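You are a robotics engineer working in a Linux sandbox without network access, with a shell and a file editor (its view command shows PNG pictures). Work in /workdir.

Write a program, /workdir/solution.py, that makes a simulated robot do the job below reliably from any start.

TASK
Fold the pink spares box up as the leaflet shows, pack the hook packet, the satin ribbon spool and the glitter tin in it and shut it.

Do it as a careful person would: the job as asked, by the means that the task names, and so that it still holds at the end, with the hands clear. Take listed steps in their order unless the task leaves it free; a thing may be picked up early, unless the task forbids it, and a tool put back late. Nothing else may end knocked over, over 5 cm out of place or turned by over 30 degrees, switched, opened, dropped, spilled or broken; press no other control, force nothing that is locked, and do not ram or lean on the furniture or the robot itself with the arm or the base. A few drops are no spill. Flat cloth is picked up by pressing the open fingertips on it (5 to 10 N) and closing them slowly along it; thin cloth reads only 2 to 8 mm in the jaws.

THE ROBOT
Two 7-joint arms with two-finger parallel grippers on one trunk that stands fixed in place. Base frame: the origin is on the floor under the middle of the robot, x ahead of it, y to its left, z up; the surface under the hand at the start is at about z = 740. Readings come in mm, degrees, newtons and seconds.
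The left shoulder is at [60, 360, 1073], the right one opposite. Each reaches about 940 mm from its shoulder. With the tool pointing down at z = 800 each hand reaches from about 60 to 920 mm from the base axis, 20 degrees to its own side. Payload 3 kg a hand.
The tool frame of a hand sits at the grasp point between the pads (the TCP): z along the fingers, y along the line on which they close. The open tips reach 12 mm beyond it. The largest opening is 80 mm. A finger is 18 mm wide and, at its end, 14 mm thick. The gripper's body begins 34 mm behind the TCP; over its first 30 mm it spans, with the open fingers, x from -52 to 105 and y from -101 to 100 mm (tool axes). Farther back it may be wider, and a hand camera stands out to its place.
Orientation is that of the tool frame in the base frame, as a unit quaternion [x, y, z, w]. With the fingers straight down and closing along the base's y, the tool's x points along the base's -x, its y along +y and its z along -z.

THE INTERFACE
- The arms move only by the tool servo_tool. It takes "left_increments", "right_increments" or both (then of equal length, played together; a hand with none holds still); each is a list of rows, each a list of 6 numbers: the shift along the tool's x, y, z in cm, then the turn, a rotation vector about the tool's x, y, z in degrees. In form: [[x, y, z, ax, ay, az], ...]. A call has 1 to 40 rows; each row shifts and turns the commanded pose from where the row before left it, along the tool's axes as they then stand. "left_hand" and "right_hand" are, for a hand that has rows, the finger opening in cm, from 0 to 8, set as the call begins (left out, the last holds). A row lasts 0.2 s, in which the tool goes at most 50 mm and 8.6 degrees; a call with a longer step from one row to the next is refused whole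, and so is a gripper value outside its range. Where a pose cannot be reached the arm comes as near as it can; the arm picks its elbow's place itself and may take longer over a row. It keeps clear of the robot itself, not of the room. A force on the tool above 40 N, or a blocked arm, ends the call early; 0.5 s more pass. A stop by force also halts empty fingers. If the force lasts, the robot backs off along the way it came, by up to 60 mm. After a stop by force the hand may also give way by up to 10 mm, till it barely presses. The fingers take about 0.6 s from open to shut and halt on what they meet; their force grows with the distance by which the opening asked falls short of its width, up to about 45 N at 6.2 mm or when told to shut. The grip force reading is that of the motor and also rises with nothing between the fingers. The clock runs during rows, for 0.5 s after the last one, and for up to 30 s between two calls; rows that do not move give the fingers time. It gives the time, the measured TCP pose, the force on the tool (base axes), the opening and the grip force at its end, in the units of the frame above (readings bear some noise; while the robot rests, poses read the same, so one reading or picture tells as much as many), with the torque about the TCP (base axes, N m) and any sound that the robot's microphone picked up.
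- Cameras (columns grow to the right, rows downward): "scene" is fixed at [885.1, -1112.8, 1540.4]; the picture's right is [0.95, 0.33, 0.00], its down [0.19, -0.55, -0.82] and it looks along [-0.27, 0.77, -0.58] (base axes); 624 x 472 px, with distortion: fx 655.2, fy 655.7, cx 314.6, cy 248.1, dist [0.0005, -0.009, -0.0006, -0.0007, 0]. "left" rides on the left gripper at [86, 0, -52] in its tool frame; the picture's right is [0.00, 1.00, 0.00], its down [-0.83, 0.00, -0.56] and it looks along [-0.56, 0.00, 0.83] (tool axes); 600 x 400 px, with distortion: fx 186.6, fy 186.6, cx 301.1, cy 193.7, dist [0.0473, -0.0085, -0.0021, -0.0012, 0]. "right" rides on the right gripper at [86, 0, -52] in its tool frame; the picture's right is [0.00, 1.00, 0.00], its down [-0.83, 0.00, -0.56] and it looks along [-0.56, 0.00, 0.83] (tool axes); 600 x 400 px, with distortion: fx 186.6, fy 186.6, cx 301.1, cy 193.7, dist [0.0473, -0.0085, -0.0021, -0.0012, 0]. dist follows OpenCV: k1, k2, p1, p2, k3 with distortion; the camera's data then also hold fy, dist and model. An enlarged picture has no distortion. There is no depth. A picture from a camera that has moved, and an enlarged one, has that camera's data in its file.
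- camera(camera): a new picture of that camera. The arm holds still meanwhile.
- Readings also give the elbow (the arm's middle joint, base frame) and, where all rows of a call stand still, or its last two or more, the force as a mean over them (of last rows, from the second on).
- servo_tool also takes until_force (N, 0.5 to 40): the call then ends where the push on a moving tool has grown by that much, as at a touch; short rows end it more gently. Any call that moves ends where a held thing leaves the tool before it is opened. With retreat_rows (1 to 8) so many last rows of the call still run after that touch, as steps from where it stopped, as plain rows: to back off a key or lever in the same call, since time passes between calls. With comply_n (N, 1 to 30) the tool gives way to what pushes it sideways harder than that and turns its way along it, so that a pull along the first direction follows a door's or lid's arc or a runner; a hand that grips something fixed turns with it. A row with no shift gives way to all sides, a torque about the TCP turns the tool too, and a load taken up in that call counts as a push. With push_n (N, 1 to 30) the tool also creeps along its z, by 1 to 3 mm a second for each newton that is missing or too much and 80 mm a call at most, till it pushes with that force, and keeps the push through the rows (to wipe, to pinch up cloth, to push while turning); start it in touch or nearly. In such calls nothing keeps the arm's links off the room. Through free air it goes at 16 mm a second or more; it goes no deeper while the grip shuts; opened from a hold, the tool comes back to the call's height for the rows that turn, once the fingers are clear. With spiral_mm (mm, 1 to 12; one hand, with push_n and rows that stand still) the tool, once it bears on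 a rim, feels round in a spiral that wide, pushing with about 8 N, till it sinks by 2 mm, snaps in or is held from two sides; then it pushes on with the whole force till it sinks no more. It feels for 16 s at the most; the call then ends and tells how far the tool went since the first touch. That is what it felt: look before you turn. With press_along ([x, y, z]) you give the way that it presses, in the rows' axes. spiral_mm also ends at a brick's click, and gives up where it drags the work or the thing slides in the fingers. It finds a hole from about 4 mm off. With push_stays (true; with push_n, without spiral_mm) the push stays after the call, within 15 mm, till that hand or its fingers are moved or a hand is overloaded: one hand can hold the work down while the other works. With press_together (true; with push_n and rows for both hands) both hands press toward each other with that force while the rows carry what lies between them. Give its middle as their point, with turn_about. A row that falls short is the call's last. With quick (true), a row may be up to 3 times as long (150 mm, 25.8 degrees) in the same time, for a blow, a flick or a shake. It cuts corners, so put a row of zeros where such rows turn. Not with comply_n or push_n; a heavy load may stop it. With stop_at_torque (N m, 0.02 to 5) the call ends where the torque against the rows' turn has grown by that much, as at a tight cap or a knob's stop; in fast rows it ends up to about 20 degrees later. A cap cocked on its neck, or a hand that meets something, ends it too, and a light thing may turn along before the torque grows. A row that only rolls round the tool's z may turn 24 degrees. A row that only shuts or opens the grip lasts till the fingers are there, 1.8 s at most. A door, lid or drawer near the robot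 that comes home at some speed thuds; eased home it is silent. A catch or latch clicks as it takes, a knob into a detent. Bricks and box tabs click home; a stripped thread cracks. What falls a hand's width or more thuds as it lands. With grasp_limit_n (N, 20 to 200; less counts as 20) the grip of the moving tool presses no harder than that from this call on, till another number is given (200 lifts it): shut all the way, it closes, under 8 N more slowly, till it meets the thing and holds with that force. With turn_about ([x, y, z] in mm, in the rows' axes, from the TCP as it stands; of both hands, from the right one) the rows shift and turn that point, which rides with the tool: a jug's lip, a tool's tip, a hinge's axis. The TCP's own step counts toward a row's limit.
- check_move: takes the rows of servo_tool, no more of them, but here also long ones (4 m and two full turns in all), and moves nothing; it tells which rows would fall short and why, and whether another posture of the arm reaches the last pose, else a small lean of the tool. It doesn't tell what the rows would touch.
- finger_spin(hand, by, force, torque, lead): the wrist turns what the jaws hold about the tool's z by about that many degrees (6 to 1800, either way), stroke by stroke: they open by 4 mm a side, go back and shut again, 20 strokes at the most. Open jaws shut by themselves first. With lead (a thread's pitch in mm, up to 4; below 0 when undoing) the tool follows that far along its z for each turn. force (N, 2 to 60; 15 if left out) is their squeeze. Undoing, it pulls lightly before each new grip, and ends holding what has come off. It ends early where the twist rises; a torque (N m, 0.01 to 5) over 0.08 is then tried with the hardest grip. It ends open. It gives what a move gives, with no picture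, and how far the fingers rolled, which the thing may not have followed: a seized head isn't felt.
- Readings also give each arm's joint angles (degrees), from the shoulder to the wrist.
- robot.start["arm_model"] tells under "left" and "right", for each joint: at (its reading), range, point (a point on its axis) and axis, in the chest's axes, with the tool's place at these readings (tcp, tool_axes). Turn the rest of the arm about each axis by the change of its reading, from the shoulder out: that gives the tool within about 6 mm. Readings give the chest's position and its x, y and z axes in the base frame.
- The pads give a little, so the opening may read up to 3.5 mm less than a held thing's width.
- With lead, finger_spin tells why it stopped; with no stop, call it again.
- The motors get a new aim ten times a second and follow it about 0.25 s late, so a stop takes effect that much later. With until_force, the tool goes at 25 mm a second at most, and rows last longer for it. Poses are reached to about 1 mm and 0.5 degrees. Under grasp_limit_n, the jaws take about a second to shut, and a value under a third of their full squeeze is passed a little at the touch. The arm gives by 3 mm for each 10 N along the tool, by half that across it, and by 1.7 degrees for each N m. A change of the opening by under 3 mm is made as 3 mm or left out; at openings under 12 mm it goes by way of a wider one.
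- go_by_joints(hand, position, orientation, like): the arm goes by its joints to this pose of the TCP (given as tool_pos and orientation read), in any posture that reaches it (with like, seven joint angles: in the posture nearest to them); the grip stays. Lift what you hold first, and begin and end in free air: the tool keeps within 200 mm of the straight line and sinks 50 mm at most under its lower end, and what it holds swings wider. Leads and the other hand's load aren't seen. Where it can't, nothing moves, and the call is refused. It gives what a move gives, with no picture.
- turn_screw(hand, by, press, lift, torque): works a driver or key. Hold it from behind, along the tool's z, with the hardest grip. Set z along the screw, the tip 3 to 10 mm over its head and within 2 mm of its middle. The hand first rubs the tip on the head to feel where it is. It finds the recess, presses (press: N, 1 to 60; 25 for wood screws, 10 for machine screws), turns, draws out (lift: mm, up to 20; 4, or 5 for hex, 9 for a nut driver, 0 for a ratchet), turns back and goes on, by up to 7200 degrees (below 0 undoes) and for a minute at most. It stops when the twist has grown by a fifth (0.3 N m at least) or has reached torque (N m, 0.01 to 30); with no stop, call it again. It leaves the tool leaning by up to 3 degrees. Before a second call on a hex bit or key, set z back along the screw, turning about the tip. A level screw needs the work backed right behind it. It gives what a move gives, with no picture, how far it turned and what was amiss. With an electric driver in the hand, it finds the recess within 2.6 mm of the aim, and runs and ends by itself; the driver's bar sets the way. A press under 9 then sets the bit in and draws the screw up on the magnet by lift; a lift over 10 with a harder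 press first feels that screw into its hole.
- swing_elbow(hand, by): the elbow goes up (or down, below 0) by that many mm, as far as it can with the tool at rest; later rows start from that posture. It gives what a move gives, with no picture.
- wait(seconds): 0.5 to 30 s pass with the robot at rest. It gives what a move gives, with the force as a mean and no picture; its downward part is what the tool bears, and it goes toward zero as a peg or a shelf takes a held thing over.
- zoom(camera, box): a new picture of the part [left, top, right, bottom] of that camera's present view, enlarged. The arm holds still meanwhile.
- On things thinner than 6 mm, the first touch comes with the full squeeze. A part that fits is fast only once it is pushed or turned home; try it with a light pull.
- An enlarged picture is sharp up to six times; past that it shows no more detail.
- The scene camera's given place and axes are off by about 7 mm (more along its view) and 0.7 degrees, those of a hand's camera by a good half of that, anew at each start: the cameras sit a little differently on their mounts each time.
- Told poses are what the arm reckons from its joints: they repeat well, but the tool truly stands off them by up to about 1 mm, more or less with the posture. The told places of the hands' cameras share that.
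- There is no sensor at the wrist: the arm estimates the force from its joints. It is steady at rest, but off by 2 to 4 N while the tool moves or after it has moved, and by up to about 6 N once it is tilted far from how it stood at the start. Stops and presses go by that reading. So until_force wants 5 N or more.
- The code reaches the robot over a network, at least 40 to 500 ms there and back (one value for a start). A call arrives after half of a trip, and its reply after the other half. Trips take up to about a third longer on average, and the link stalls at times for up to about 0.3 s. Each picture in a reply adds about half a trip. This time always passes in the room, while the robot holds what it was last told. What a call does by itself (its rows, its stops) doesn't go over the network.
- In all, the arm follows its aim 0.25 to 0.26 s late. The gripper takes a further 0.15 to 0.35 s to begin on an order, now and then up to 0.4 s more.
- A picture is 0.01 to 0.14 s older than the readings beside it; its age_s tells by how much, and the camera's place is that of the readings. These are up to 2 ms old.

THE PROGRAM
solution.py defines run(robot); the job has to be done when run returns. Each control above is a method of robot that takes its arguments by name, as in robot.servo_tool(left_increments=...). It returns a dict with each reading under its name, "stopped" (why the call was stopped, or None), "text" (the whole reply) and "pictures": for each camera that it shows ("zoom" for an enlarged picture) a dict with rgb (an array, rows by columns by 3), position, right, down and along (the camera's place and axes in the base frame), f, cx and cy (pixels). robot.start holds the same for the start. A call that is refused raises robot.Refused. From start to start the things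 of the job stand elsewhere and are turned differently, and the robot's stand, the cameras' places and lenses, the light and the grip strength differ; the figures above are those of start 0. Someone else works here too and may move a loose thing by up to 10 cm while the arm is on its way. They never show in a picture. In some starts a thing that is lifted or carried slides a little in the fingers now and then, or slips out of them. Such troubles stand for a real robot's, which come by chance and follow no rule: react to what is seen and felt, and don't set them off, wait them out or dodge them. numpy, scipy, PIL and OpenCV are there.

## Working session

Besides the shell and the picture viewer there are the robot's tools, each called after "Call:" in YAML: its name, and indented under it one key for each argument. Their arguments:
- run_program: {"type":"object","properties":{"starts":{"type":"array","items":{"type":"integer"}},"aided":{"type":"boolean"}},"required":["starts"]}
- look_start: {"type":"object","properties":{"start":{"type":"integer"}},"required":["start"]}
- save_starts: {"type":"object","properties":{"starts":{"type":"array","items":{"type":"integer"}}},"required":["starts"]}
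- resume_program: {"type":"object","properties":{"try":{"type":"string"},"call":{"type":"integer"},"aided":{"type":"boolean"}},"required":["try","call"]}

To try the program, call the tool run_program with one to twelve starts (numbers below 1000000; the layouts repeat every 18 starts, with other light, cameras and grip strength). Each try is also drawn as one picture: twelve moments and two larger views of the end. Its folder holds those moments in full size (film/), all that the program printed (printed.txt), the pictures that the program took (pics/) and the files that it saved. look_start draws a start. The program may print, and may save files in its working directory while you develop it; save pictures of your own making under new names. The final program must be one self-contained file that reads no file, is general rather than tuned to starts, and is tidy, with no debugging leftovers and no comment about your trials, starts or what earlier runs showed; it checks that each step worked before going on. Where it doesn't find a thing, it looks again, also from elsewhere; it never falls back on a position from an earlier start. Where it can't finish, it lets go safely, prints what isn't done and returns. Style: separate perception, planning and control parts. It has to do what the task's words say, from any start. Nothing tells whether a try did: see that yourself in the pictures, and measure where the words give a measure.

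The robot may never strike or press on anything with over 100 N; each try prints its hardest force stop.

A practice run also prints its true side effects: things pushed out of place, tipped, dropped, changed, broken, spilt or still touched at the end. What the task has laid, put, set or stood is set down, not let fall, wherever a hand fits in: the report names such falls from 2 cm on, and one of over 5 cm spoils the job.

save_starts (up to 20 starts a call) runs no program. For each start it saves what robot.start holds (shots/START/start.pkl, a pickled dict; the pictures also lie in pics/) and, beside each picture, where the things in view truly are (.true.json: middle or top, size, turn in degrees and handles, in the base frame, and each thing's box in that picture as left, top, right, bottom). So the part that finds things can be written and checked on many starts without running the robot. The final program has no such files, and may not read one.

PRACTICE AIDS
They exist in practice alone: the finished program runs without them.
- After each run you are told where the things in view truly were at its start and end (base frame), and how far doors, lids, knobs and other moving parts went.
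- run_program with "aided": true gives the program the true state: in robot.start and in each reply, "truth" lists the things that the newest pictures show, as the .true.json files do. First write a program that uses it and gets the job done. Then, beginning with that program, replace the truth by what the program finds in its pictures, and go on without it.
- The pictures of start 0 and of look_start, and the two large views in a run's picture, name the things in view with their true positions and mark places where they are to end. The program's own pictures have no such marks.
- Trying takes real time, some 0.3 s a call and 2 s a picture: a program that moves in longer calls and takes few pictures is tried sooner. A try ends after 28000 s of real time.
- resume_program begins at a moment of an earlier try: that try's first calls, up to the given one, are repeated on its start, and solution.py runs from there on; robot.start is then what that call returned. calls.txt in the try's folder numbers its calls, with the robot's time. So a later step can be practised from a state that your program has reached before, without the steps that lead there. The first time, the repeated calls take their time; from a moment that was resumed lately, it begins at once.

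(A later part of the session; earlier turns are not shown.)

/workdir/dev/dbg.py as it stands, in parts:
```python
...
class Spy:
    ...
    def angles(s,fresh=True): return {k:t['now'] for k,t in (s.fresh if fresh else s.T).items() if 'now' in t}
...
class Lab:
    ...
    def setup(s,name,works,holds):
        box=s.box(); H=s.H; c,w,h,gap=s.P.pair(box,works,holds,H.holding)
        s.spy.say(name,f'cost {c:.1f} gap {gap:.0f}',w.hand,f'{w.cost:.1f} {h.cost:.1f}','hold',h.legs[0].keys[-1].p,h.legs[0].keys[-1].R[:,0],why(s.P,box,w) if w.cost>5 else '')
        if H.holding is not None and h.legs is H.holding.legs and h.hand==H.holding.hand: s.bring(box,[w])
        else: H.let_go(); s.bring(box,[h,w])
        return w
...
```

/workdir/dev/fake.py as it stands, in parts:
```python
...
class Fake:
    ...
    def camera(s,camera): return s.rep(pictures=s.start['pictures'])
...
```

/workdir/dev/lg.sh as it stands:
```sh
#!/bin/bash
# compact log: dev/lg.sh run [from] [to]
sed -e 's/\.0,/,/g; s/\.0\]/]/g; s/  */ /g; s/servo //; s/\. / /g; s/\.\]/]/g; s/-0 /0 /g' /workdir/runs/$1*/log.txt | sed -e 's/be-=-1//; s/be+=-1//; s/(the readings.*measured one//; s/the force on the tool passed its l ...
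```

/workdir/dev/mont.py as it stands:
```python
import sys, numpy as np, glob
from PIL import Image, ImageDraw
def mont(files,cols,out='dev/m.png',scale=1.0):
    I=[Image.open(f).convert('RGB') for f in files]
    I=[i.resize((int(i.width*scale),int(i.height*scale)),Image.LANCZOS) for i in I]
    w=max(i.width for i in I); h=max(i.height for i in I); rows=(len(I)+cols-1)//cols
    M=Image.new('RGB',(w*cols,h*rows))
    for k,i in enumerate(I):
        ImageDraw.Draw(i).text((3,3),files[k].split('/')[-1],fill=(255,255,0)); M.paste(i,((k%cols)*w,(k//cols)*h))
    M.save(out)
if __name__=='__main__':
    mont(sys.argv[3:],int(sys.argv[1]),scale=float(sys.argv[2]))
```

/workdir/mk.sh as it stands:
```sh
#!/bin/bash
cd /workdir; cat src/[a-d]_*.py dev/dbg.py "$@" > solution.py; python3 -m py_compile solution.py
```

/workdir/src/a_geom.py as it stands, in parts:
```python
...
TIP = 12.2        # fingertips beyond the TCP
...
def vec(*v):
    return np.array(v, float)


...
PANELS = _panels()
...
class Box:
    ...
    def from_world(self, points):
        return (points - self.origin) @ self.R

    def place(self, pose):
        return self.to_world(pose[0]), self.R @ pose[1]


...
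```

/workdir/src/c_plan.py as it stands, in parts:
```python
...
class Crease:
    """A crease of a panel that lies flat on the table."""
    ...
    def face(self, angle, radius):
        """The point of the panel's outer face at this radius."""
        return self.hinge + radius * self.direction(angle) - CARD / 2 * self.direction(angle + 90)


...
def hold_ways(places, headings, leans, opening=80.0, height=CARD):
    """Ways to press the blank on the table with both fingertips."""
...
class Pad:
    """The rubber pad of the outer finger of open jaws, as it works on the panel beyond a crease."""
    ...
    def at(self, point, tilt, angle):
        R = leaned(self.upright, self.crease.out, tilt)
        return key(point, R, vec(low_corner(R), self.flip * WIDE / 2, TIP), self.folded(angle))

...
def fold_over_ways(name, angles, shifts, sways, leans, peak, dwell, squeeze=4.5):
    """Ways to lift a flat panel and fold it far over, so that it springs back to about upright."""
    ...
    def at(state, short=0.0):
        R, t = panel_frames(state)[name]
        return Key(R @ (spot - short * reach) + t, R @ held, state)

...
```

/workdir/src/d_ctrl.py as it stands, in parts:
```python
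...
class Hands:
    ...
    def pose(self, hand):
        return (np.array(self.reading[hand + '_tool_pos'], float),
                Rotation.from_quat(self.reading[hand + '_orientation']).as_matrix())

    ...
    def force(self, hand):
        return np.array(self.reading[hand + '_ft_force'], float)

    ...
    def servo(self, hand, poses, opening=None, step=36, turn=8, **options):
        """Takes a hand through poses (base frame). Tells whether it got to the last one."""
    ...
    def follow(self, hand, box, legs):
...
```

Call:
run_program:
  starts: [1]
  aided: true

```text
start 1: the program ran to its end; ended at 125 s after 43 calls; force stops 0; side effects: spares box lid is still touched; box leaflet is still touched; picture: runs/039_start1/film.png
truly, at the start (base frame, mm): pink spares box middle [542.0, 85.0, 741.0], turned 68.0 degrees; hook packet middle [822.0, 257.0, 749.0], turned 169.0 degrees; pink spares box inside top [540.0, 85.0, 743.0], turned 68.0 degrees; satin ribbon spool middle [524.0, 282.0, 749.0], turned 26.0 degrees; glitter tin middle [732.0, 210.0, 749.0], turned 6.0 degrees; box leaflet middle [590.0, 434.0, 873.0], turned 0.0 degrees; pink spares box left side middle [500.0, -20.0, 741.0], turned to -0.0 degrees (shut 90.0, open 0.0); pink spares box left front ear middle [586.0, -54.0, 741.0], turned to -0.0 degrees (shut 90.0, open 0.0); pink spares box left back ear middle [415.0, 15.0, 741.0], turned to 0.0 degrees (shut 90.0, open 0.0); pink spares box front wall middle [627.0, 50.0, 741.0], turned to -0.0 degrees (shut 90.0, open 0.0); pink spares box wall top middle [654.0, 39.0, 741.0], turned to -0.0 degrees (shut 90.0, open 0.0); pink spares box inner wall middle [680.0, 29.0, 741.0], turned to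 -0.0 degrees (shut 90.0, open 0.0); pink spares box back wall middle [456.0, 119.0, 741.0], turned to -0.0 degrees (shut 90.0, open 0.0); pink spares box left lid wing middle [335.0, 59.0, 741.0], turned to 0.0 degrees (shut 90.0, open 0.0); pink spares box lid middle [375.0, 151.0, 741.0], turned to -0.0 degrees (shut 90.0, open 0.0); pink spares box right side middle [583.0, 189.0, 741.0], turned to -0.0 degrees (shut 90.0, open 0.0)
truly, at the end (base frame, mm): pink spares box middle [545.0, 91.0, 742.0], turned 69.0 degrees; hook packet middle [822.0, 257.0, 749.0], turned 169.0 degrees; pink spares box inside top [543.0, 91.0, 743.0], turned 69.0 degrees; satin ribbon spool middle [524.0, 282.0, 749.0], turned 26.0 degrees; glitter tin middle [732.0, 210.0, 749.0], turned 6.0 degrees; pink spares box lid middle [377.0, 154.0, 741.0], turned to 0.1 degrees (shut 90.0, open 0.0); pink spares box back wall middle [459.0, 123.0, 742.0], turned to -0.2 degrees (shut 90.0, open 0.0); pink spares box left lid wing middle [339.0, 61.0, 742.0], turned to 0.4 degrees (shut 90.0, open 0.0); pink spares box left back ear middle [426.0, 35.0, 767.0], turned to -11.3 degrees (shut 90.0, open 0.0); pink spares box lid flap middle [300.0, 183.0, 742.0], turned to 0.1 degrees (shut 90.0, open 0.0); pink spares box right lid wing middle [410.0, 250.0, 742.0], turned to 0.3 degrees (shut 90.0, open 0.0); pink spares box right front ear middle [671.0, 162.0, 742.0], turned to 0.3 degrees (shut 90.0, open 0.0); pink spares box right side middle [585.0, 195.0, 742.0], turned to 1.0 degrees (shut 90.0, open 0.0); pink spares box right back ear middle [499.0, 228.0, 742.0], turned to 0.7 degrees (shut 90.0, open 0.0); pink spares box left side middle [513.0, 8.0, 767.0], turned to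 85.5 degrees (shut 90.0, open 0.0); pink spares box front wall middle [631.0, 58.0, 742.0], turned to 0.4 degrees (shut 90.0, open 0.0)
truly, parts that move: pink spares box left side turns from 90 (shut) to 0 (open) degrees: -0 at the start, -0 to 148.4 on the way, 85.5 at the end; pink spares box left front ear turns from 90 (shut) to 0 (open) degrees: -0 at the start, -27.8 to 146.6 on the way, 84.9 at the end; pink spares box left back ear turns from 90 (shut) to 0 (open) degrees: 0 at the start, -28 to 0.8 on the way, -11.3 at the end; pink spares box front wall turns from 90 (shut) to 0 (open) degrees: -0 at the start, -0 to 0.4 on the way, 0.4 at the end; pink spares box wall top turns from 90 (shut) to 0 (open) degrees: -0 at the start, -0.1 to -0 on the way, -0.1 at the end; pink spares box inner wall turns from 90 (shut) to 0 (open) degrees: -0 at the start, -0 to -0 on the way, -0 at the end; pink spares box back wall turns from 90 (shut) to 0 (open) degrees: -0 at the start, -1.3 to -0 on the way, -0.2 at the end; pink spares box left lid wing turns from 90 (shut) to 0 (open) degrees: 0 at the start, 0 to 0.4 on the way, 0.4 at the end
```

```bash
cd /workdir; W=200 dev/lg.sh 039 1 26; python3 dev/mont.py 3 0.7 runs/039_start1/pics/*zoom.png runs/039_start1/film/0[12]*
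```

```text
# side+ cost 2.8 gap 33 left 2.0 0.8 hold [ 25 154.5 17.1] [ 0 1 -0.3] 
1 3s r 9 [407.6 164.5 881.8] F [0 1 0] w 80.1 | [542, 85, 741] 68.0 
2 5s r 7 [407.2 165.5 756.8] F [0 0 1] w 80.1 | [542, 85, 742] 68.0 
3 7s r 4 [407.6 166.2 756.5] F [ -4 -10 28] w 80.1 | [542, 85, 742] 68.0 
4 12s go_by l 0 [556.8 230.7 979.3] F [-1 1 3] w 80.1 | [542, 86, 742] 68.0 
5 14s l 4 [576 189 881.2] F [0 3 4] w 80.1 | [542, 86, 742] 68.0 
6 15s l 4 [575.2 186.3 777.9] F [1 1 2] w 80.1 | [542, 86, 742] 68.0 
7 20s l 22 [571.3 176.5 756.2] F [5 8 3] w 80.1 | [541, 84, 742] 67.0 
8 25s l 23 [540 98.4 775.2] F [1 1 2] w 80.1 | [540, 83, 742] 67.0 side+=1
9 32s wait r 0 [407.6 166.9 756.5] F [-5 -7 28] w 80.1 | [540, 83, 742] 67.0 side+=1
11 35s l 9 [557.1 141.4 896.7] F [ 1 0 -0] w 80.1 | [540, 83, 742] 67.0 side+=1
# side- cost 1.2 gap 41 right 1.2 0.0 hold [ 0 160 15.2] [0 1 0] 
12 37s r 5 [407.6 164.7 867.9] F [0 0 -2] w 80.1 | [540, 83, 742] 67.0 side+=1
13 40s l 8 [ 492.6 299.5 1089.7] F [ 0 -2 0] w 80.1 | [540, 83, 742] 67.0 side+=1
14 42s go_by r 0 [ 492.8 -299.1 1090.3] F [-1 0 0] w 80.1 | [540, 83, 742] 67.0 side+=1
15 43s r 2 [ 492.9 -299.1 1090.5] F [-1 0 0] w 80.1 | [540, 83, 742] 67.0 side+=1
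16 48s go_by l 0 [454.3 193.8 956.3] F [2 1 2] w 80.1 | [540, 83, 742] 67.0 side+=1
17 50s l 4 [392.9 145.6 879.9] F [0 -1 2] w 80.1 | [540, 83, 742] 67.0 side+=1
18 52s l 7 [392.9 145.5 755.2] F [ 0 -1 3] w 79.8 | [540, 83, 742] 67.0 side+=1
19 54s l 4 [392.9 145.4 754.8] F [-6 4 28] w 79.8 | [540, 83, 741] 67.0 side+=1
20 59s go_by r 0 [478 -47.9 963.4] F [0 0 0] w 80.1 | [540, 83, 742] 67.0 side+=1
21 60s r 4 [497.4 -18 879.9] F [0 1 1] w 80.1 | [541, 83, 741] 67.0 side+=1
22 62s r 4 [499.1 -14.8 776.8] F [-1 0 0] w 80.1 | [541, 83, 741] 67.0 
23 67s r 22 [503.9 -4.2 754.3] F [-4 -8 6] w 80.1 | [543, 86, 742] 68.0 
24 72s r 23 [535 68.9 781.2] F [ -9 -12 21] w 80.1 | [545, 91, 741] 69.0 be-=-6 fe-=-6 side-=141
25 79s wait r 0 [535.6 71.3 778.6] F [-5 -5 13] w 80.1 | [545, 91, 741] 69.0 be-=-28 fe-=-28 side-=148
```

View /workdir/dev/m.png

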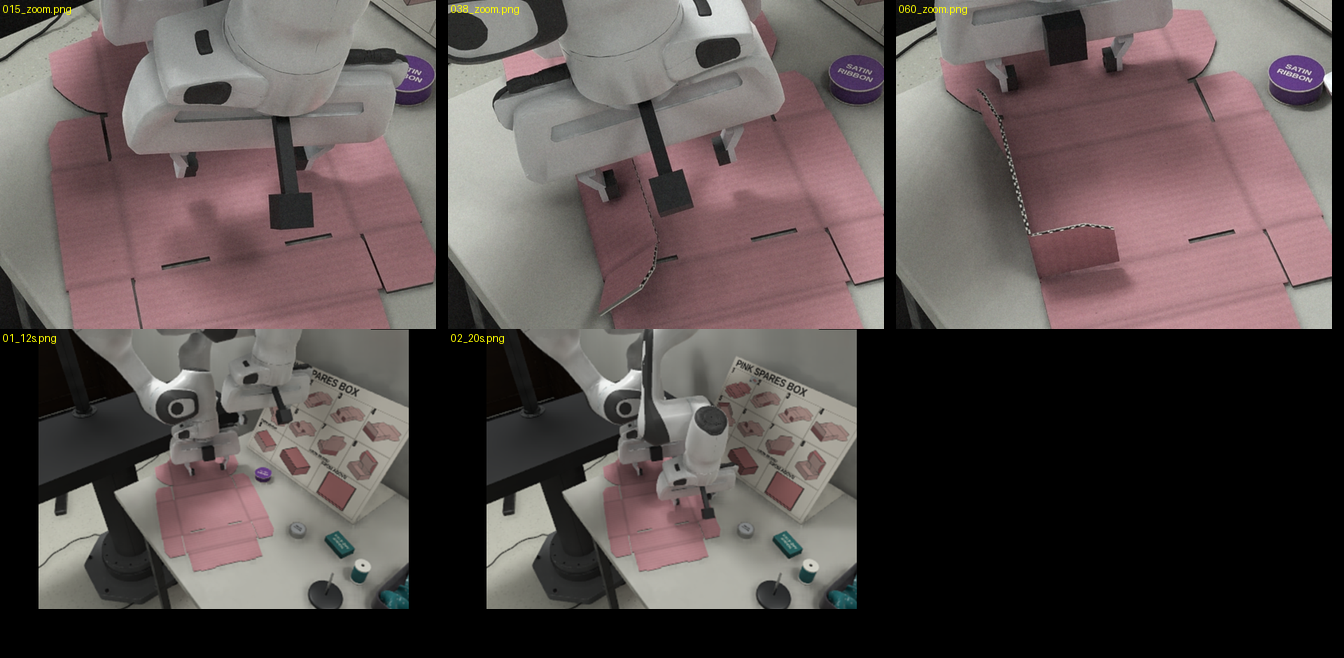

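```bash
cd /workdir; cat > dev/x8.py <<'E'
def run(robot):
    L=Lab(robot); H=L.H; S=L.spy; A=lambda: dict(L.box().angles)
    lid=hold_ways([(x,y) for x in(-25,0,25) for y in(160,)],(0,180),(0,))
    name='side-'
    w=L.setup(name,fold_over_ways(name,A(),(0,),(0,),(15,),162,6),lid)
    flip=int(np.sign(w.legs[0].keys[0].R[:,1]@PANELS[name].out))
    H.follow(w.hand,L.box(),w.legs[:1]); S.camera(camera=w.hand)
    out=open('res.txt','w')
    T=[(3,0,-1,4.5,2),(3,0,-1,3,2),(3,0,-1,6,2),(3,0,-3,4.5,2),(3,0,0.5,4.5,2),(6,0,-1,4.5,2),(10,0,-1,4.5,2),(15,0,-1,4.5,2),(15,0,-3,4.5,2),(1.5,0,-1,4.5,2),(3,6,-1,4.5,2),(3,12,-1,4.5,2),(3,12,-3,4.5,2),(3,-12,-1,4.5,2),(3,-12,-3,4.5,2),(3,0,-1,4.5,1),(3,0,-1,4.5,4),(10,0,-3,6,2),(22,0,-2,4.5,2),(3,0,-1,4.5,2)]
    for tilt,sway,z,sq,step in T:
        box=L.box(); pad=Pad(Crease(name),flip,sway,lambda a:{}); c=pad.crease; e=c.face(0,c.length)
        K=lambda steps:[box.place(pad.at(e+o*c.out+h*Z,tilt,0)) for o,h in steps]
        H.servo(w.hand,K([(8,8),(8,2),(8,z),(7,z),(3,z),(0,z),(-sq/2,z),(-sq,z),(-sq,z)]))
        f=box.R.T@H.force(w.hand); p=box.from_world(H.pose(w.hand)[0]+H.pose(w.hand)[1]@vec(0,flip*40,TIP))
        H.servo(w.hand,K([(-sq-max(h,0)**2/70,h) for h in np.linspace(z,9,int(round((9-z)/step))+1)[1:]]))
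        f2=box.R.T@H.force(w.hand); a=S.angles().get(name); b2=L.box()
        print(f'tilt {tilt} sway {sway} z {z} sq {sq} step {step} -> {a}  F',f.round(),f2.round(),'tip',p[[0,2]],'moved',box.from_world(b2.origin)[:2],f'{b2.yaw-box.yaw:.1f}',file=out,flush=True)
        H.servo(w.hand,K([(0,8),(8,8)]))
E
./mk.sh dev/x8.py; python3 dev/fake.py 1
```

```text
ok 121 s
# side- cost 1.2 gap 39 right 1.2 0.0 hold [  0.  160.   15.2] [0. 1. 0.] 
```

Call:
run_program:
  starts: [1,5]
  aided: true

```text
start 1: the program ran to its end; ended at 146 s after 83 calls; force stops 10, the hardest at 40 N; side effects: spares box lid is still touched; picture: runs/040_start1/film.png
truly, at the start (base frame, mm): pink spares box middle [542.0, 85.0, 741.0], turned 68.0 degrees; hook packet middle [822.0, 257.0, 749.0], turned 169.0 degrees; pink spares box inside top [540.0, 85.0, 743.0], turned 68.0 degrees; satin ribbon spool middle [524.0, 282.0, 749.0], turned 26.0 degrees; glitter tin middle [732.0, 210.0, 749.0], turned 6.0 degrees; box leaflet middle [590.0, 434.0, 873.0], turned 0.0 degrees; pink spares box left side middle [500.0, -20.0, 741.0], turned to -0.0 degrees (shut 90.0, open 0.0); pink spares box left front ear middle [586.0, -54.0, 741.0], turned to -0.0 degrees (shut 90.0, open 0.0); pink spares box left back ear middle [415.0, 15.0, 741.0], turned to 0.0 degrees (shut 90.0, open 0.0); pink spares box front wall middle [627.0, 50.0, 741.0], turned to -0.0 degrees (shut 90.0, open 0.0); pink spares box wall top middle [654.0, 39.0, 741.0], turned to -0.0 degrees (shut 90.0, open 0.0); pink spares box inner wall middle [680.0, 29.0, 741.0], turned to -0.0 degrees (shut 90.0, open 0.0); pink spares box back wall middle [456.0, 119.0, 741.0],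 turned to -0.0 degrees (shut 90.0, open 0.0); pink spares box left lid wing middle [335.0, 59.0, 741.0], turned to 0.0 degrees (shut 90.0, open 0.0); pink spares box lid middle [375.0, 151.0, 741.0], turned to -0.0 degrees (shut 90.0, open 0.0); pink spares box right side middle [583.0, 189.0, 741.0], turned to -0.0 degrees (shut 90.0, open 0.0)
truly, at the end (base frame, mm): pink spares box middle [556.0, 102.0, 742.0], turned 74.0 degrees; hook packet middle [822.0, 257.0, 749.0], turned 169.0 degrees; pink spares box inside top [555.0, 103.0, 743.0], turned 74.0 degrees; satin ribbon spool middle [524.0, 282.0, 749.0], turned 26.0 degrees; glitter tin middle [732.0, 210.0, 749.0], turned 6.0 degrees; pink spares box left side middle [526.0, -5.0, 742.0], turned to 0.7 degrees (shut 90.0, open 0.0); pink spares box lid middle [384.0, 152.0, 741.0], turned to 0.1 degrees (shut 90.0, open 0.0); pink spares box back wall middle [468.0, 128.0, 741.0], turned to -0.1 degrees (shut 90.0, open 0.0); pink spares box left back ear middle [437.0, 20.0, 742.0], turned to 0.2 degrees (shut 90.0, open 0.0); pink spares box left front ear middle [615.0, -31.0, 742.0], turned to 0.0 degrees (shut 90.0, open 0.0); pink spares box right lid wing middle [409.0, 250.0, 742.0], turned to 0.3 degrees (shut 90.0, open 0.0); pink spares box left lid wing middle [353.0, 56.0, 742.0], turned to 0.3 degrees (shut 90.0, open 0.0); pink spares box right back ear middle [499.0, 235.0, 742.0], turned to 0.2 degrees (shut 90.0, open 0.0); pink spares box front wall middle [645.0, 77.0, 742.0], turned to 0.1 degrees (shut 90.0, open 0.0); pink spares box wall top middle [673.0, 69.0, 742.0], turned to 0.0 degrees (shut 90.0, open 0.0); pink spares box inner wall middle [700.0, 61.0, 742.0], turned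 to 0.0 degrees (shut 90.0, open 0.0)
truly, parts that move: pink spares box left side turns from 90 (shut) to 0 (open) degrees: -0 at the start, -0 to 7.5 on the way, 0.7 at the end; pink spares box left front ear turns from 90 (shut) to 0 (open) degrees: -0 at the start, -0 to 0.1 on the way, 0 at the end; pink spares box left back ear turns from 90 (shut) to 0 (open) degrees: 0 at the start, 0 to 0.2 on the way, 0.2 at the end; pink spares box front wall turns from 90 (shut) to 0 (open) degrees: -0 at the start, -0.1 to 0.1 on the way, 0.1 at the end; pink spares box wall top turns from 90 (shut) to 0 (open) degrees: -0 at the start, -0.1 to -0 on the way, 0 at the end; pink spares box inner wall turns from 90 (shut) to 0 (open) degrees: -0 at the start, -0 to -0 on the way, 0 at the end; pink spares box back wall turns from 90 (shut) to 0 (open) degrees: -0 at the start, -0.1 to -0 on the way, -0.1 at the end; pink spares box left lid wing turns from 90 (shut) to 0 (open) degrees: 0 at the start, 0 to 0.3 on the way, 0.3 at the end

start 5: the program ran to its end; ended at 127 s after 69 calls; force stops 2, the hardest at 40 N; side effects: spares box lid is still touched; picture: runs/040_start5/film.png
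truly, at the start (base frame, mm): pink spares box middle [528.0, 190.0, 741.0], turned 77.0 degrees; hook packet middle [822.0, 362.0, 749.0], turned 4.0 degrees; pink spares box inside top [527.0, 191.0, 743.0], turned 77.0 degrees; satin ribbon spool middle [581.0, 377.0, 749.0], turned 13.0 degrees; glitter tin middle [690.0, 328.0, 749.0], turned -58.0 degrees; pink spares box left front ear middle [594.0, 61.0, 741.0], turned to -0.0 degrees (shut 90.0, open 0.0); pink spares box left side middle [504.0, 81.0, 741.0], turned to -0.0 degrees (shut 90.0, open 0.0); box leaflet middle [590.0, 534.0, 873.0], turned 0.0 degrees; pink spares box front wall middle [618.0, 170.0, 741.0], turned to -0.0 degrees (shut 90.0, open 0.0); pink spares box wall top middle [646.0, 164.0, 741.0], turned to -0.0 degrees (shut 90.0, open 0.0); pink spares box inner wall middle [674.0, 158.0, 741.0], turned to -0.0 degrees (shut 90.0, open 0.0); pink spares box left back ear middle [414.0, 101.0, 741.0], turned to 0.0 degrees (shut 90.0, open 0.0); pink spares box right lid wing middle [372.0, 328.0, 741.0], turned to 0.0 degrees (shut 90.0, open 0.0); pink spares box right back ear middle [463.0, 320.0, 741.0], turned to 0.0 degrees (shut 90.0, open 0.0); pink spares box back wall middle [438.0, 210.0, 741.0], turned to -0.0 degrees (shut 90.0, open 0.0); pink spares box left lid wing middle [328.0, 131.0, 741.0], turned to 0.0 degrees (shut 90.0, open 0.0)
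truly, at the end (base frame, mm): pink spares box middle [522.0, 257.0, 742.0], turned 94.0 degrees; hook packet middle [822.0, 362.0, 749.0], turned 4.0 degrees; pink spares box inside top [521.0, 257.0, 743.0], turned 94.0 degrees; satin ribbon spool middle [573.0, 424.0, 749.0], turned -10.0 degrees; glitter tin middle [687.0, 370.0, 749.0], turned -66.0 degrees; pink spares box left side middle [530.0, 146.0, 742.0], turned to 0.8 degrees (shut 90.0, open 0.0); pink spares box lid middle [343.0, 244.0, 741.0], turned to 0.0 degrees (shut 90.0, open 0.0); pink spares box back wall middle [430.0, 251.0, 741.0], turned to -0.0 degrees (shut 90.0, open 0.0); pink spares box left lid wing middle [348.0, 144.0, 742.0], turned to 0.2 degrees (shut 90.0, open 0.0); pink spares box left back ear middle [439.0, 139.0, 742.0], turned to 0.0 degrees (shut 90.0, open 0.0); pink spares box left front ear middle [623.0, 152.0, 742.0], turned to -0.0 degrees (shut 90.0, open 0.0); pink spares box lid flap middle [261.0, 238.0, 741.0], turned to -0.0 degrees (shut 90.0, open 0.0); pink spares box right lid wing middle [333.0, 345.0, 742.0], turned to 0.2 degrees (shut 90.0, open 0.0); pink spares box right back ear middle [423.0, 362.0, 742.0], turned to 0.1 degrees (shut 90.0, open 0.0); pink spares box front wall middle [614.0, 264.0, 742.0], turned to -0.0 degrees (shut 90.0, open 0.0); pink spares box wall top middle [643.0, 266.0, 741.0], turned to 0.1 degrees (shut 90.0, open 0.0)
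truly, parts that move: pink spares box left front ear turns from 90 (shut) to 0 (open) degrees: -0 at the start, -0 to -0 on the way, -0 at the end; pink spares box left side turns from 90 (shut) to 0 (open) degrees: -0 at the start, -0 to 7 on the way, 0.8 at the end; pink spares box front wall turns from 90 (shut) to 0 (open) degrees: -0 at the start, -0.2 to -0 on the way, -0 at the end; pink spares box wall top turns from 90 (shut) to 0 (open) degrees: -0 at the start, -0 to 0.1 on the way, 0.1 at the end; pink spares box inner wall turns from 90 (shut) to 0 (open) degrees: -0 at the start, -0 to -0 on the way, -0 at the end; pink spares box left back ear turns from 90 (shut) to 0 (open) degrees: 0 at the start, 0 to 0 on the way, 0 at the end; pink spares box right lid wing turns from 90 (shut) to 0 (open) degrees: 0 at the start, 0 to 0.2 on the way, 0.2 at the end; pink spares box right back ear turns from 90 (shut) to 0 (open) degrees: 0 at the start, 0 to 0.1 on the way, 0.1 at the end
```

```bash
cd /workdir; ls; ls dev src; cat runs/040_start1/res.txt; cat runs/040_start5/res.txt
```

```text
__pycache__
dev
mk.sh
pics
runs
shots
solution.py
src
start0
dev:
c_plan_v1.py
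c_plan_v2.py
dbg.py
e1.py
e10.py
e2.py
e3.py
e4.py
e5.py
e6.py
e7.py
e8.py
e9.py
fake.py
geo.py
kin.py
leaf.png
lg.sh
lib0.py
m.png
maps.png
mont.py
r2.py
rect.py
scenes0.png
scenes1.png
scenes2.png
t1.py
t2.py
t3.py
tab.py
why.py
x1.py
x2.py
x3.py
x4.py
x5.py
x6.py
x7.py
x8.py

src:
a_geom.py
c_plan.py
d_ctrl.py
tilt 3 sway 0 z -1 sq 4.5 step 2 -> 5.1  F [-10.  -1.   4.] [-9. -1. -2.] tip [-135.9    0.6] moved [ 2.1 -1. ] 0.4
tilt 3 sway 0 z -1 sq 3 step 2 -> 3.4  F [-7. -0.  5.] [-6. -0. -2.] tip [-137.4    0.5] moved [0.7 0.1] 0.2
tilt 3 sway 0 z -1 sq 6 step 2 -> 6.4  F [-15.   1.   6.] [-10.  -1.  -2.] tip [-136.3    0.4] moved [ 2.2 -0.4] 0.5
tilt 3 sway 0 z -3 sq 4.5 step 2 -> 6.4  F [-14.   1.  11.] [-10.  -1.  -2.] tip [-137.4    0.2] moved [ 0.4 -0.1] 0.3
tilt 3 sway 0 z 0.5 sq 4.5 step 2 -> 5.8  F [-9.  1.  4.] [-8. -0. -1.] tip [-137.2    0.6] moved [ 1.1 -0.2] 0.2
tilt 6 sway 0 z -1 sq 4.5 step 2 -> 7.5  F [-12.   1.   8.] [-10.  -2.  -1.] tip [-137.7    1.1] moved [ 0.3 -0. ] -0.0
tilt 10 sway 0 z -1 sq 4.5 step 2 -> 0.9  F [-11.  -1.   8.] [ 0.  0. -0.] tip [-136.8    1.9] moved [ 0.4 -0.3] 0.1
tilt 15 sway 0 z -1 sq 4.5 step 2 -> -0.0  F [1. 0. 2.] [ 1.  0. -0.] tip [-141.3    3.7] moved [-0.4  0.3] -0.0
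tilt 15 sway 0 z -3 sq 4.5 step 2 -> -0.0  F [-15.   1.  16.] [ 1.  0. -0.] tip [-138.3    3. ] moved [ 0.1 -0.7] 0.2
tilt 1.5 sway 0 z -1 sq 4.5 step 2 -> 4.4  F [-11.  -1.   7.] [-8. -5. -1.] tip [-136.     0.1] moved [ 2.  -0.6] 0.4
tilt 3 sway 6 z -1 sq 4.5 step 2 -> 4.8  F [-12.   2.   8.] [-8. -1. -1.] tip [-137.2    1.4] moved [ 1.7 -0.6] 0.4
tilt 3 sway 12 z -1 sq 4.5 step 2 -> 3.8  F [-12.   4.   7.] [-9. -0. -1.] tip [-137.4    2.2] moved [ 1.6 -0.5] 0.3
tilt 3 sway 12 z -3 sq 4.5 step 2 -> 3.7  F [-10.   1.   9.] [-6. -3. -0.] tip [-136.9    2.5] moved [1.9 0.1] 0.6
tilt 3 sway -12 z -1 sq 4.5 step 2 -> 4.8  F [-13.  -2.   4.] [-10.  -3.  -0.] tip [-137.3    2.3] moved [ 1.8 -0.3] 0.5
tilt 3 sway -12 z -3 sq 4.5 step 2 -> 4.7  F [-13.  -0.  10.] [-9. -3. -0.] tip [-137.2    2.2] moved [ 1.6 -0.2] 0.3
tilt 3 sway 0 z -1 sq 4.5 step 1 -> 6.0  F [-11.   1.   5.] [-9. -2. -1.] tip [-137.3    0.4] moved [ 1.2 -0.2] 0.4
tilt 3 sway 0 z -1 sq 4.5 step 4 -> 7.0  F [-11.   1.   8.] [-10.  -3.  -2.] tip [-137.4    0.5] moved [ 1.3 -0.2] 0.3
tilt 10 sway 0 z -3 sq 6 step 2 -> 0.1  F [-11.  -1.  12.] [ 0. -0. -0.] tip [-134.4    1.9] moved [ 3.5 -0.7] 0.9
tilt 22 sway 0 z -2 sq 4.5 step 2 -> -0.0  F [ 1.  0. -0.] [1. 0. 1.] tip [-142.8    5. ] moved [-1.7 -0.8] -0.2
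tilt 3 sway 0 z -1 sq 4.5 step 2 -> 4.9  F [-9. -1.  5.] [-6. -2. -0.] tip [-136.3    0.6] moved [ 1.6 -0.4] 0.4
tilt 3 sway 0 z -1 sq 4.5 step 2 -> 5.2  F [-9.  1.  4.] [-8. -3. -2.] tip [-136.1    0.6] moved [ 2.3 -0.9] 0.5
tilt 3 sway 0 z -1 sq 3 step 2 -> 4.7  F [-7.  1.  5.] [-7. -0.  0.] tip [-137.4    0.7] moved [ 0.8 -0.3] 0.2
tilt 3 sway 0 z -1 sq 6 step 2 -> 7.0  F [-13.   1.   6.] [-9. -2. -1.] tip [-137.1    0.5] moved [ 2.  -0.6] 0.4
tilt 3 sway 0 z -3 sq 4.5 step 2 -> 6.1  F [-13.   3.   9.] [-9. -2. -0.] tip [-137.5    0.5] moved [0. 0.] 0.0
tilt 3 sway 0 z 0.5 sq 4.5 step 2 -> 7.0  F [-10.   1.   2.] [-8.  1. -1.] tip [-137.     0.7] moved [ 0.8 -0.3] 0.3
tilt 6 sway 0 z -1 sq 4.5 step 2 -> 6.6  F [-11.   2.   8.] [-10.   1.  -2.] tip [-137.1    1.3] moved [ 0.3 -0.1] 0.2
tilt 10 sway 0 z -1 sq 4.5 step 2 -> 1.2  F [-9.  1.  8.] [ 2.  1. -1.] tip [-136.9    2.2] moved [ 0.2 -0.1] 0.1
tilt 15 sway 0 z -1 sq 4.5 step 2 -> 0.9  F [-8.  2.  9.] [1. 1. 0.] tip [-136.6    3.4] moved [0.6 0.1] 0.1
tilt 15 sway 0 z -3 sq 4.5 step 2 -> 0.9  F [2. 2. 0.] [ 2.  1. -1.] tip [-139.8    3.4] moved [6.  0.3] 1.8
tilt 1.5 sway 0 z -1 sq 4.5 step 2 -> 1.4  F [-6.  0.  6.] [1. 0. 0.] tip [-134.2    0.5] moved [5.9 1.1] 1.4
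tilt 3 sway 6 z -1 sq 4.5 step 2 -> 1.2  F [-5.  0.  4.] [ 1.  1. -0.] tip [-133.8    1.7] moved [5.5 0.9] 1.4
tilt 3 sway 12 z -1 sq 4.5 step 2 -> 0.8  F [-5.  2.  6.] [ 1.  0. -0.] tip [-134.3    2.7] moved [5.9 2.2] 1.6
tilt 3 sway 12 z -3 sq 4.5 step 2 -> 1.3  F [-9.  2.  8.] [ 0.  0. -0.] tip [-136.5    2.5] moved [5.4 1.4] 1.6
tilt 3 sway -12 z -1 sq 4.5 step 2 -> 1.2  F [-8.  1.  5.] [0. 1. 0.] tip [-135.1    2.5] moved [5.5 1.2] 1.6
tilt 3 sway -12 z -3 sq 4.5 step 2 -> 1.1  F [-9.  1.  8.] [ 1.  1. -1.] tip [-136.8    2.2] moved [5.6 1.9] 1.5
tilt 3 sway 0 z -1 sq 4.5 step 1 -> 1.3  F [-7.  2.  5.] [ 2.  1. -0.] tip [-135.9    0.9] moved [5.2 1.3] 1.4
tilt 3 sway 0 z -1 sq 4.5 step 4 -> 1.3  F [-5.  2.  7.] [-1.  0. -1.] tip [-135.8    1. ] moved [5.2 1.8] 1.0
tilt 10 sway 0 z -3 sq 6 step 2 -> 1.1  F [-6.  1. 11.] [ 0. -0. -1.] tip [-133.8    2.1] moved [ 5.8 -0.9] 0.4
tilt 22 sway 0 z -2 sq 4.5 step 2 -> 0.2  F [-14.   4.  15.] [ 1.  1. -1.] tip [-139.1    5.1] moved [-0.3 -0. ] -0.1
tilt 3 sway 0 z -1 sq 4.5 step 2 -> 0.8  F [-9.  2.  6.] [ 1.  1. -0.] tip [-136.2    0.7] moved [5.1 1.7] 1.4
```

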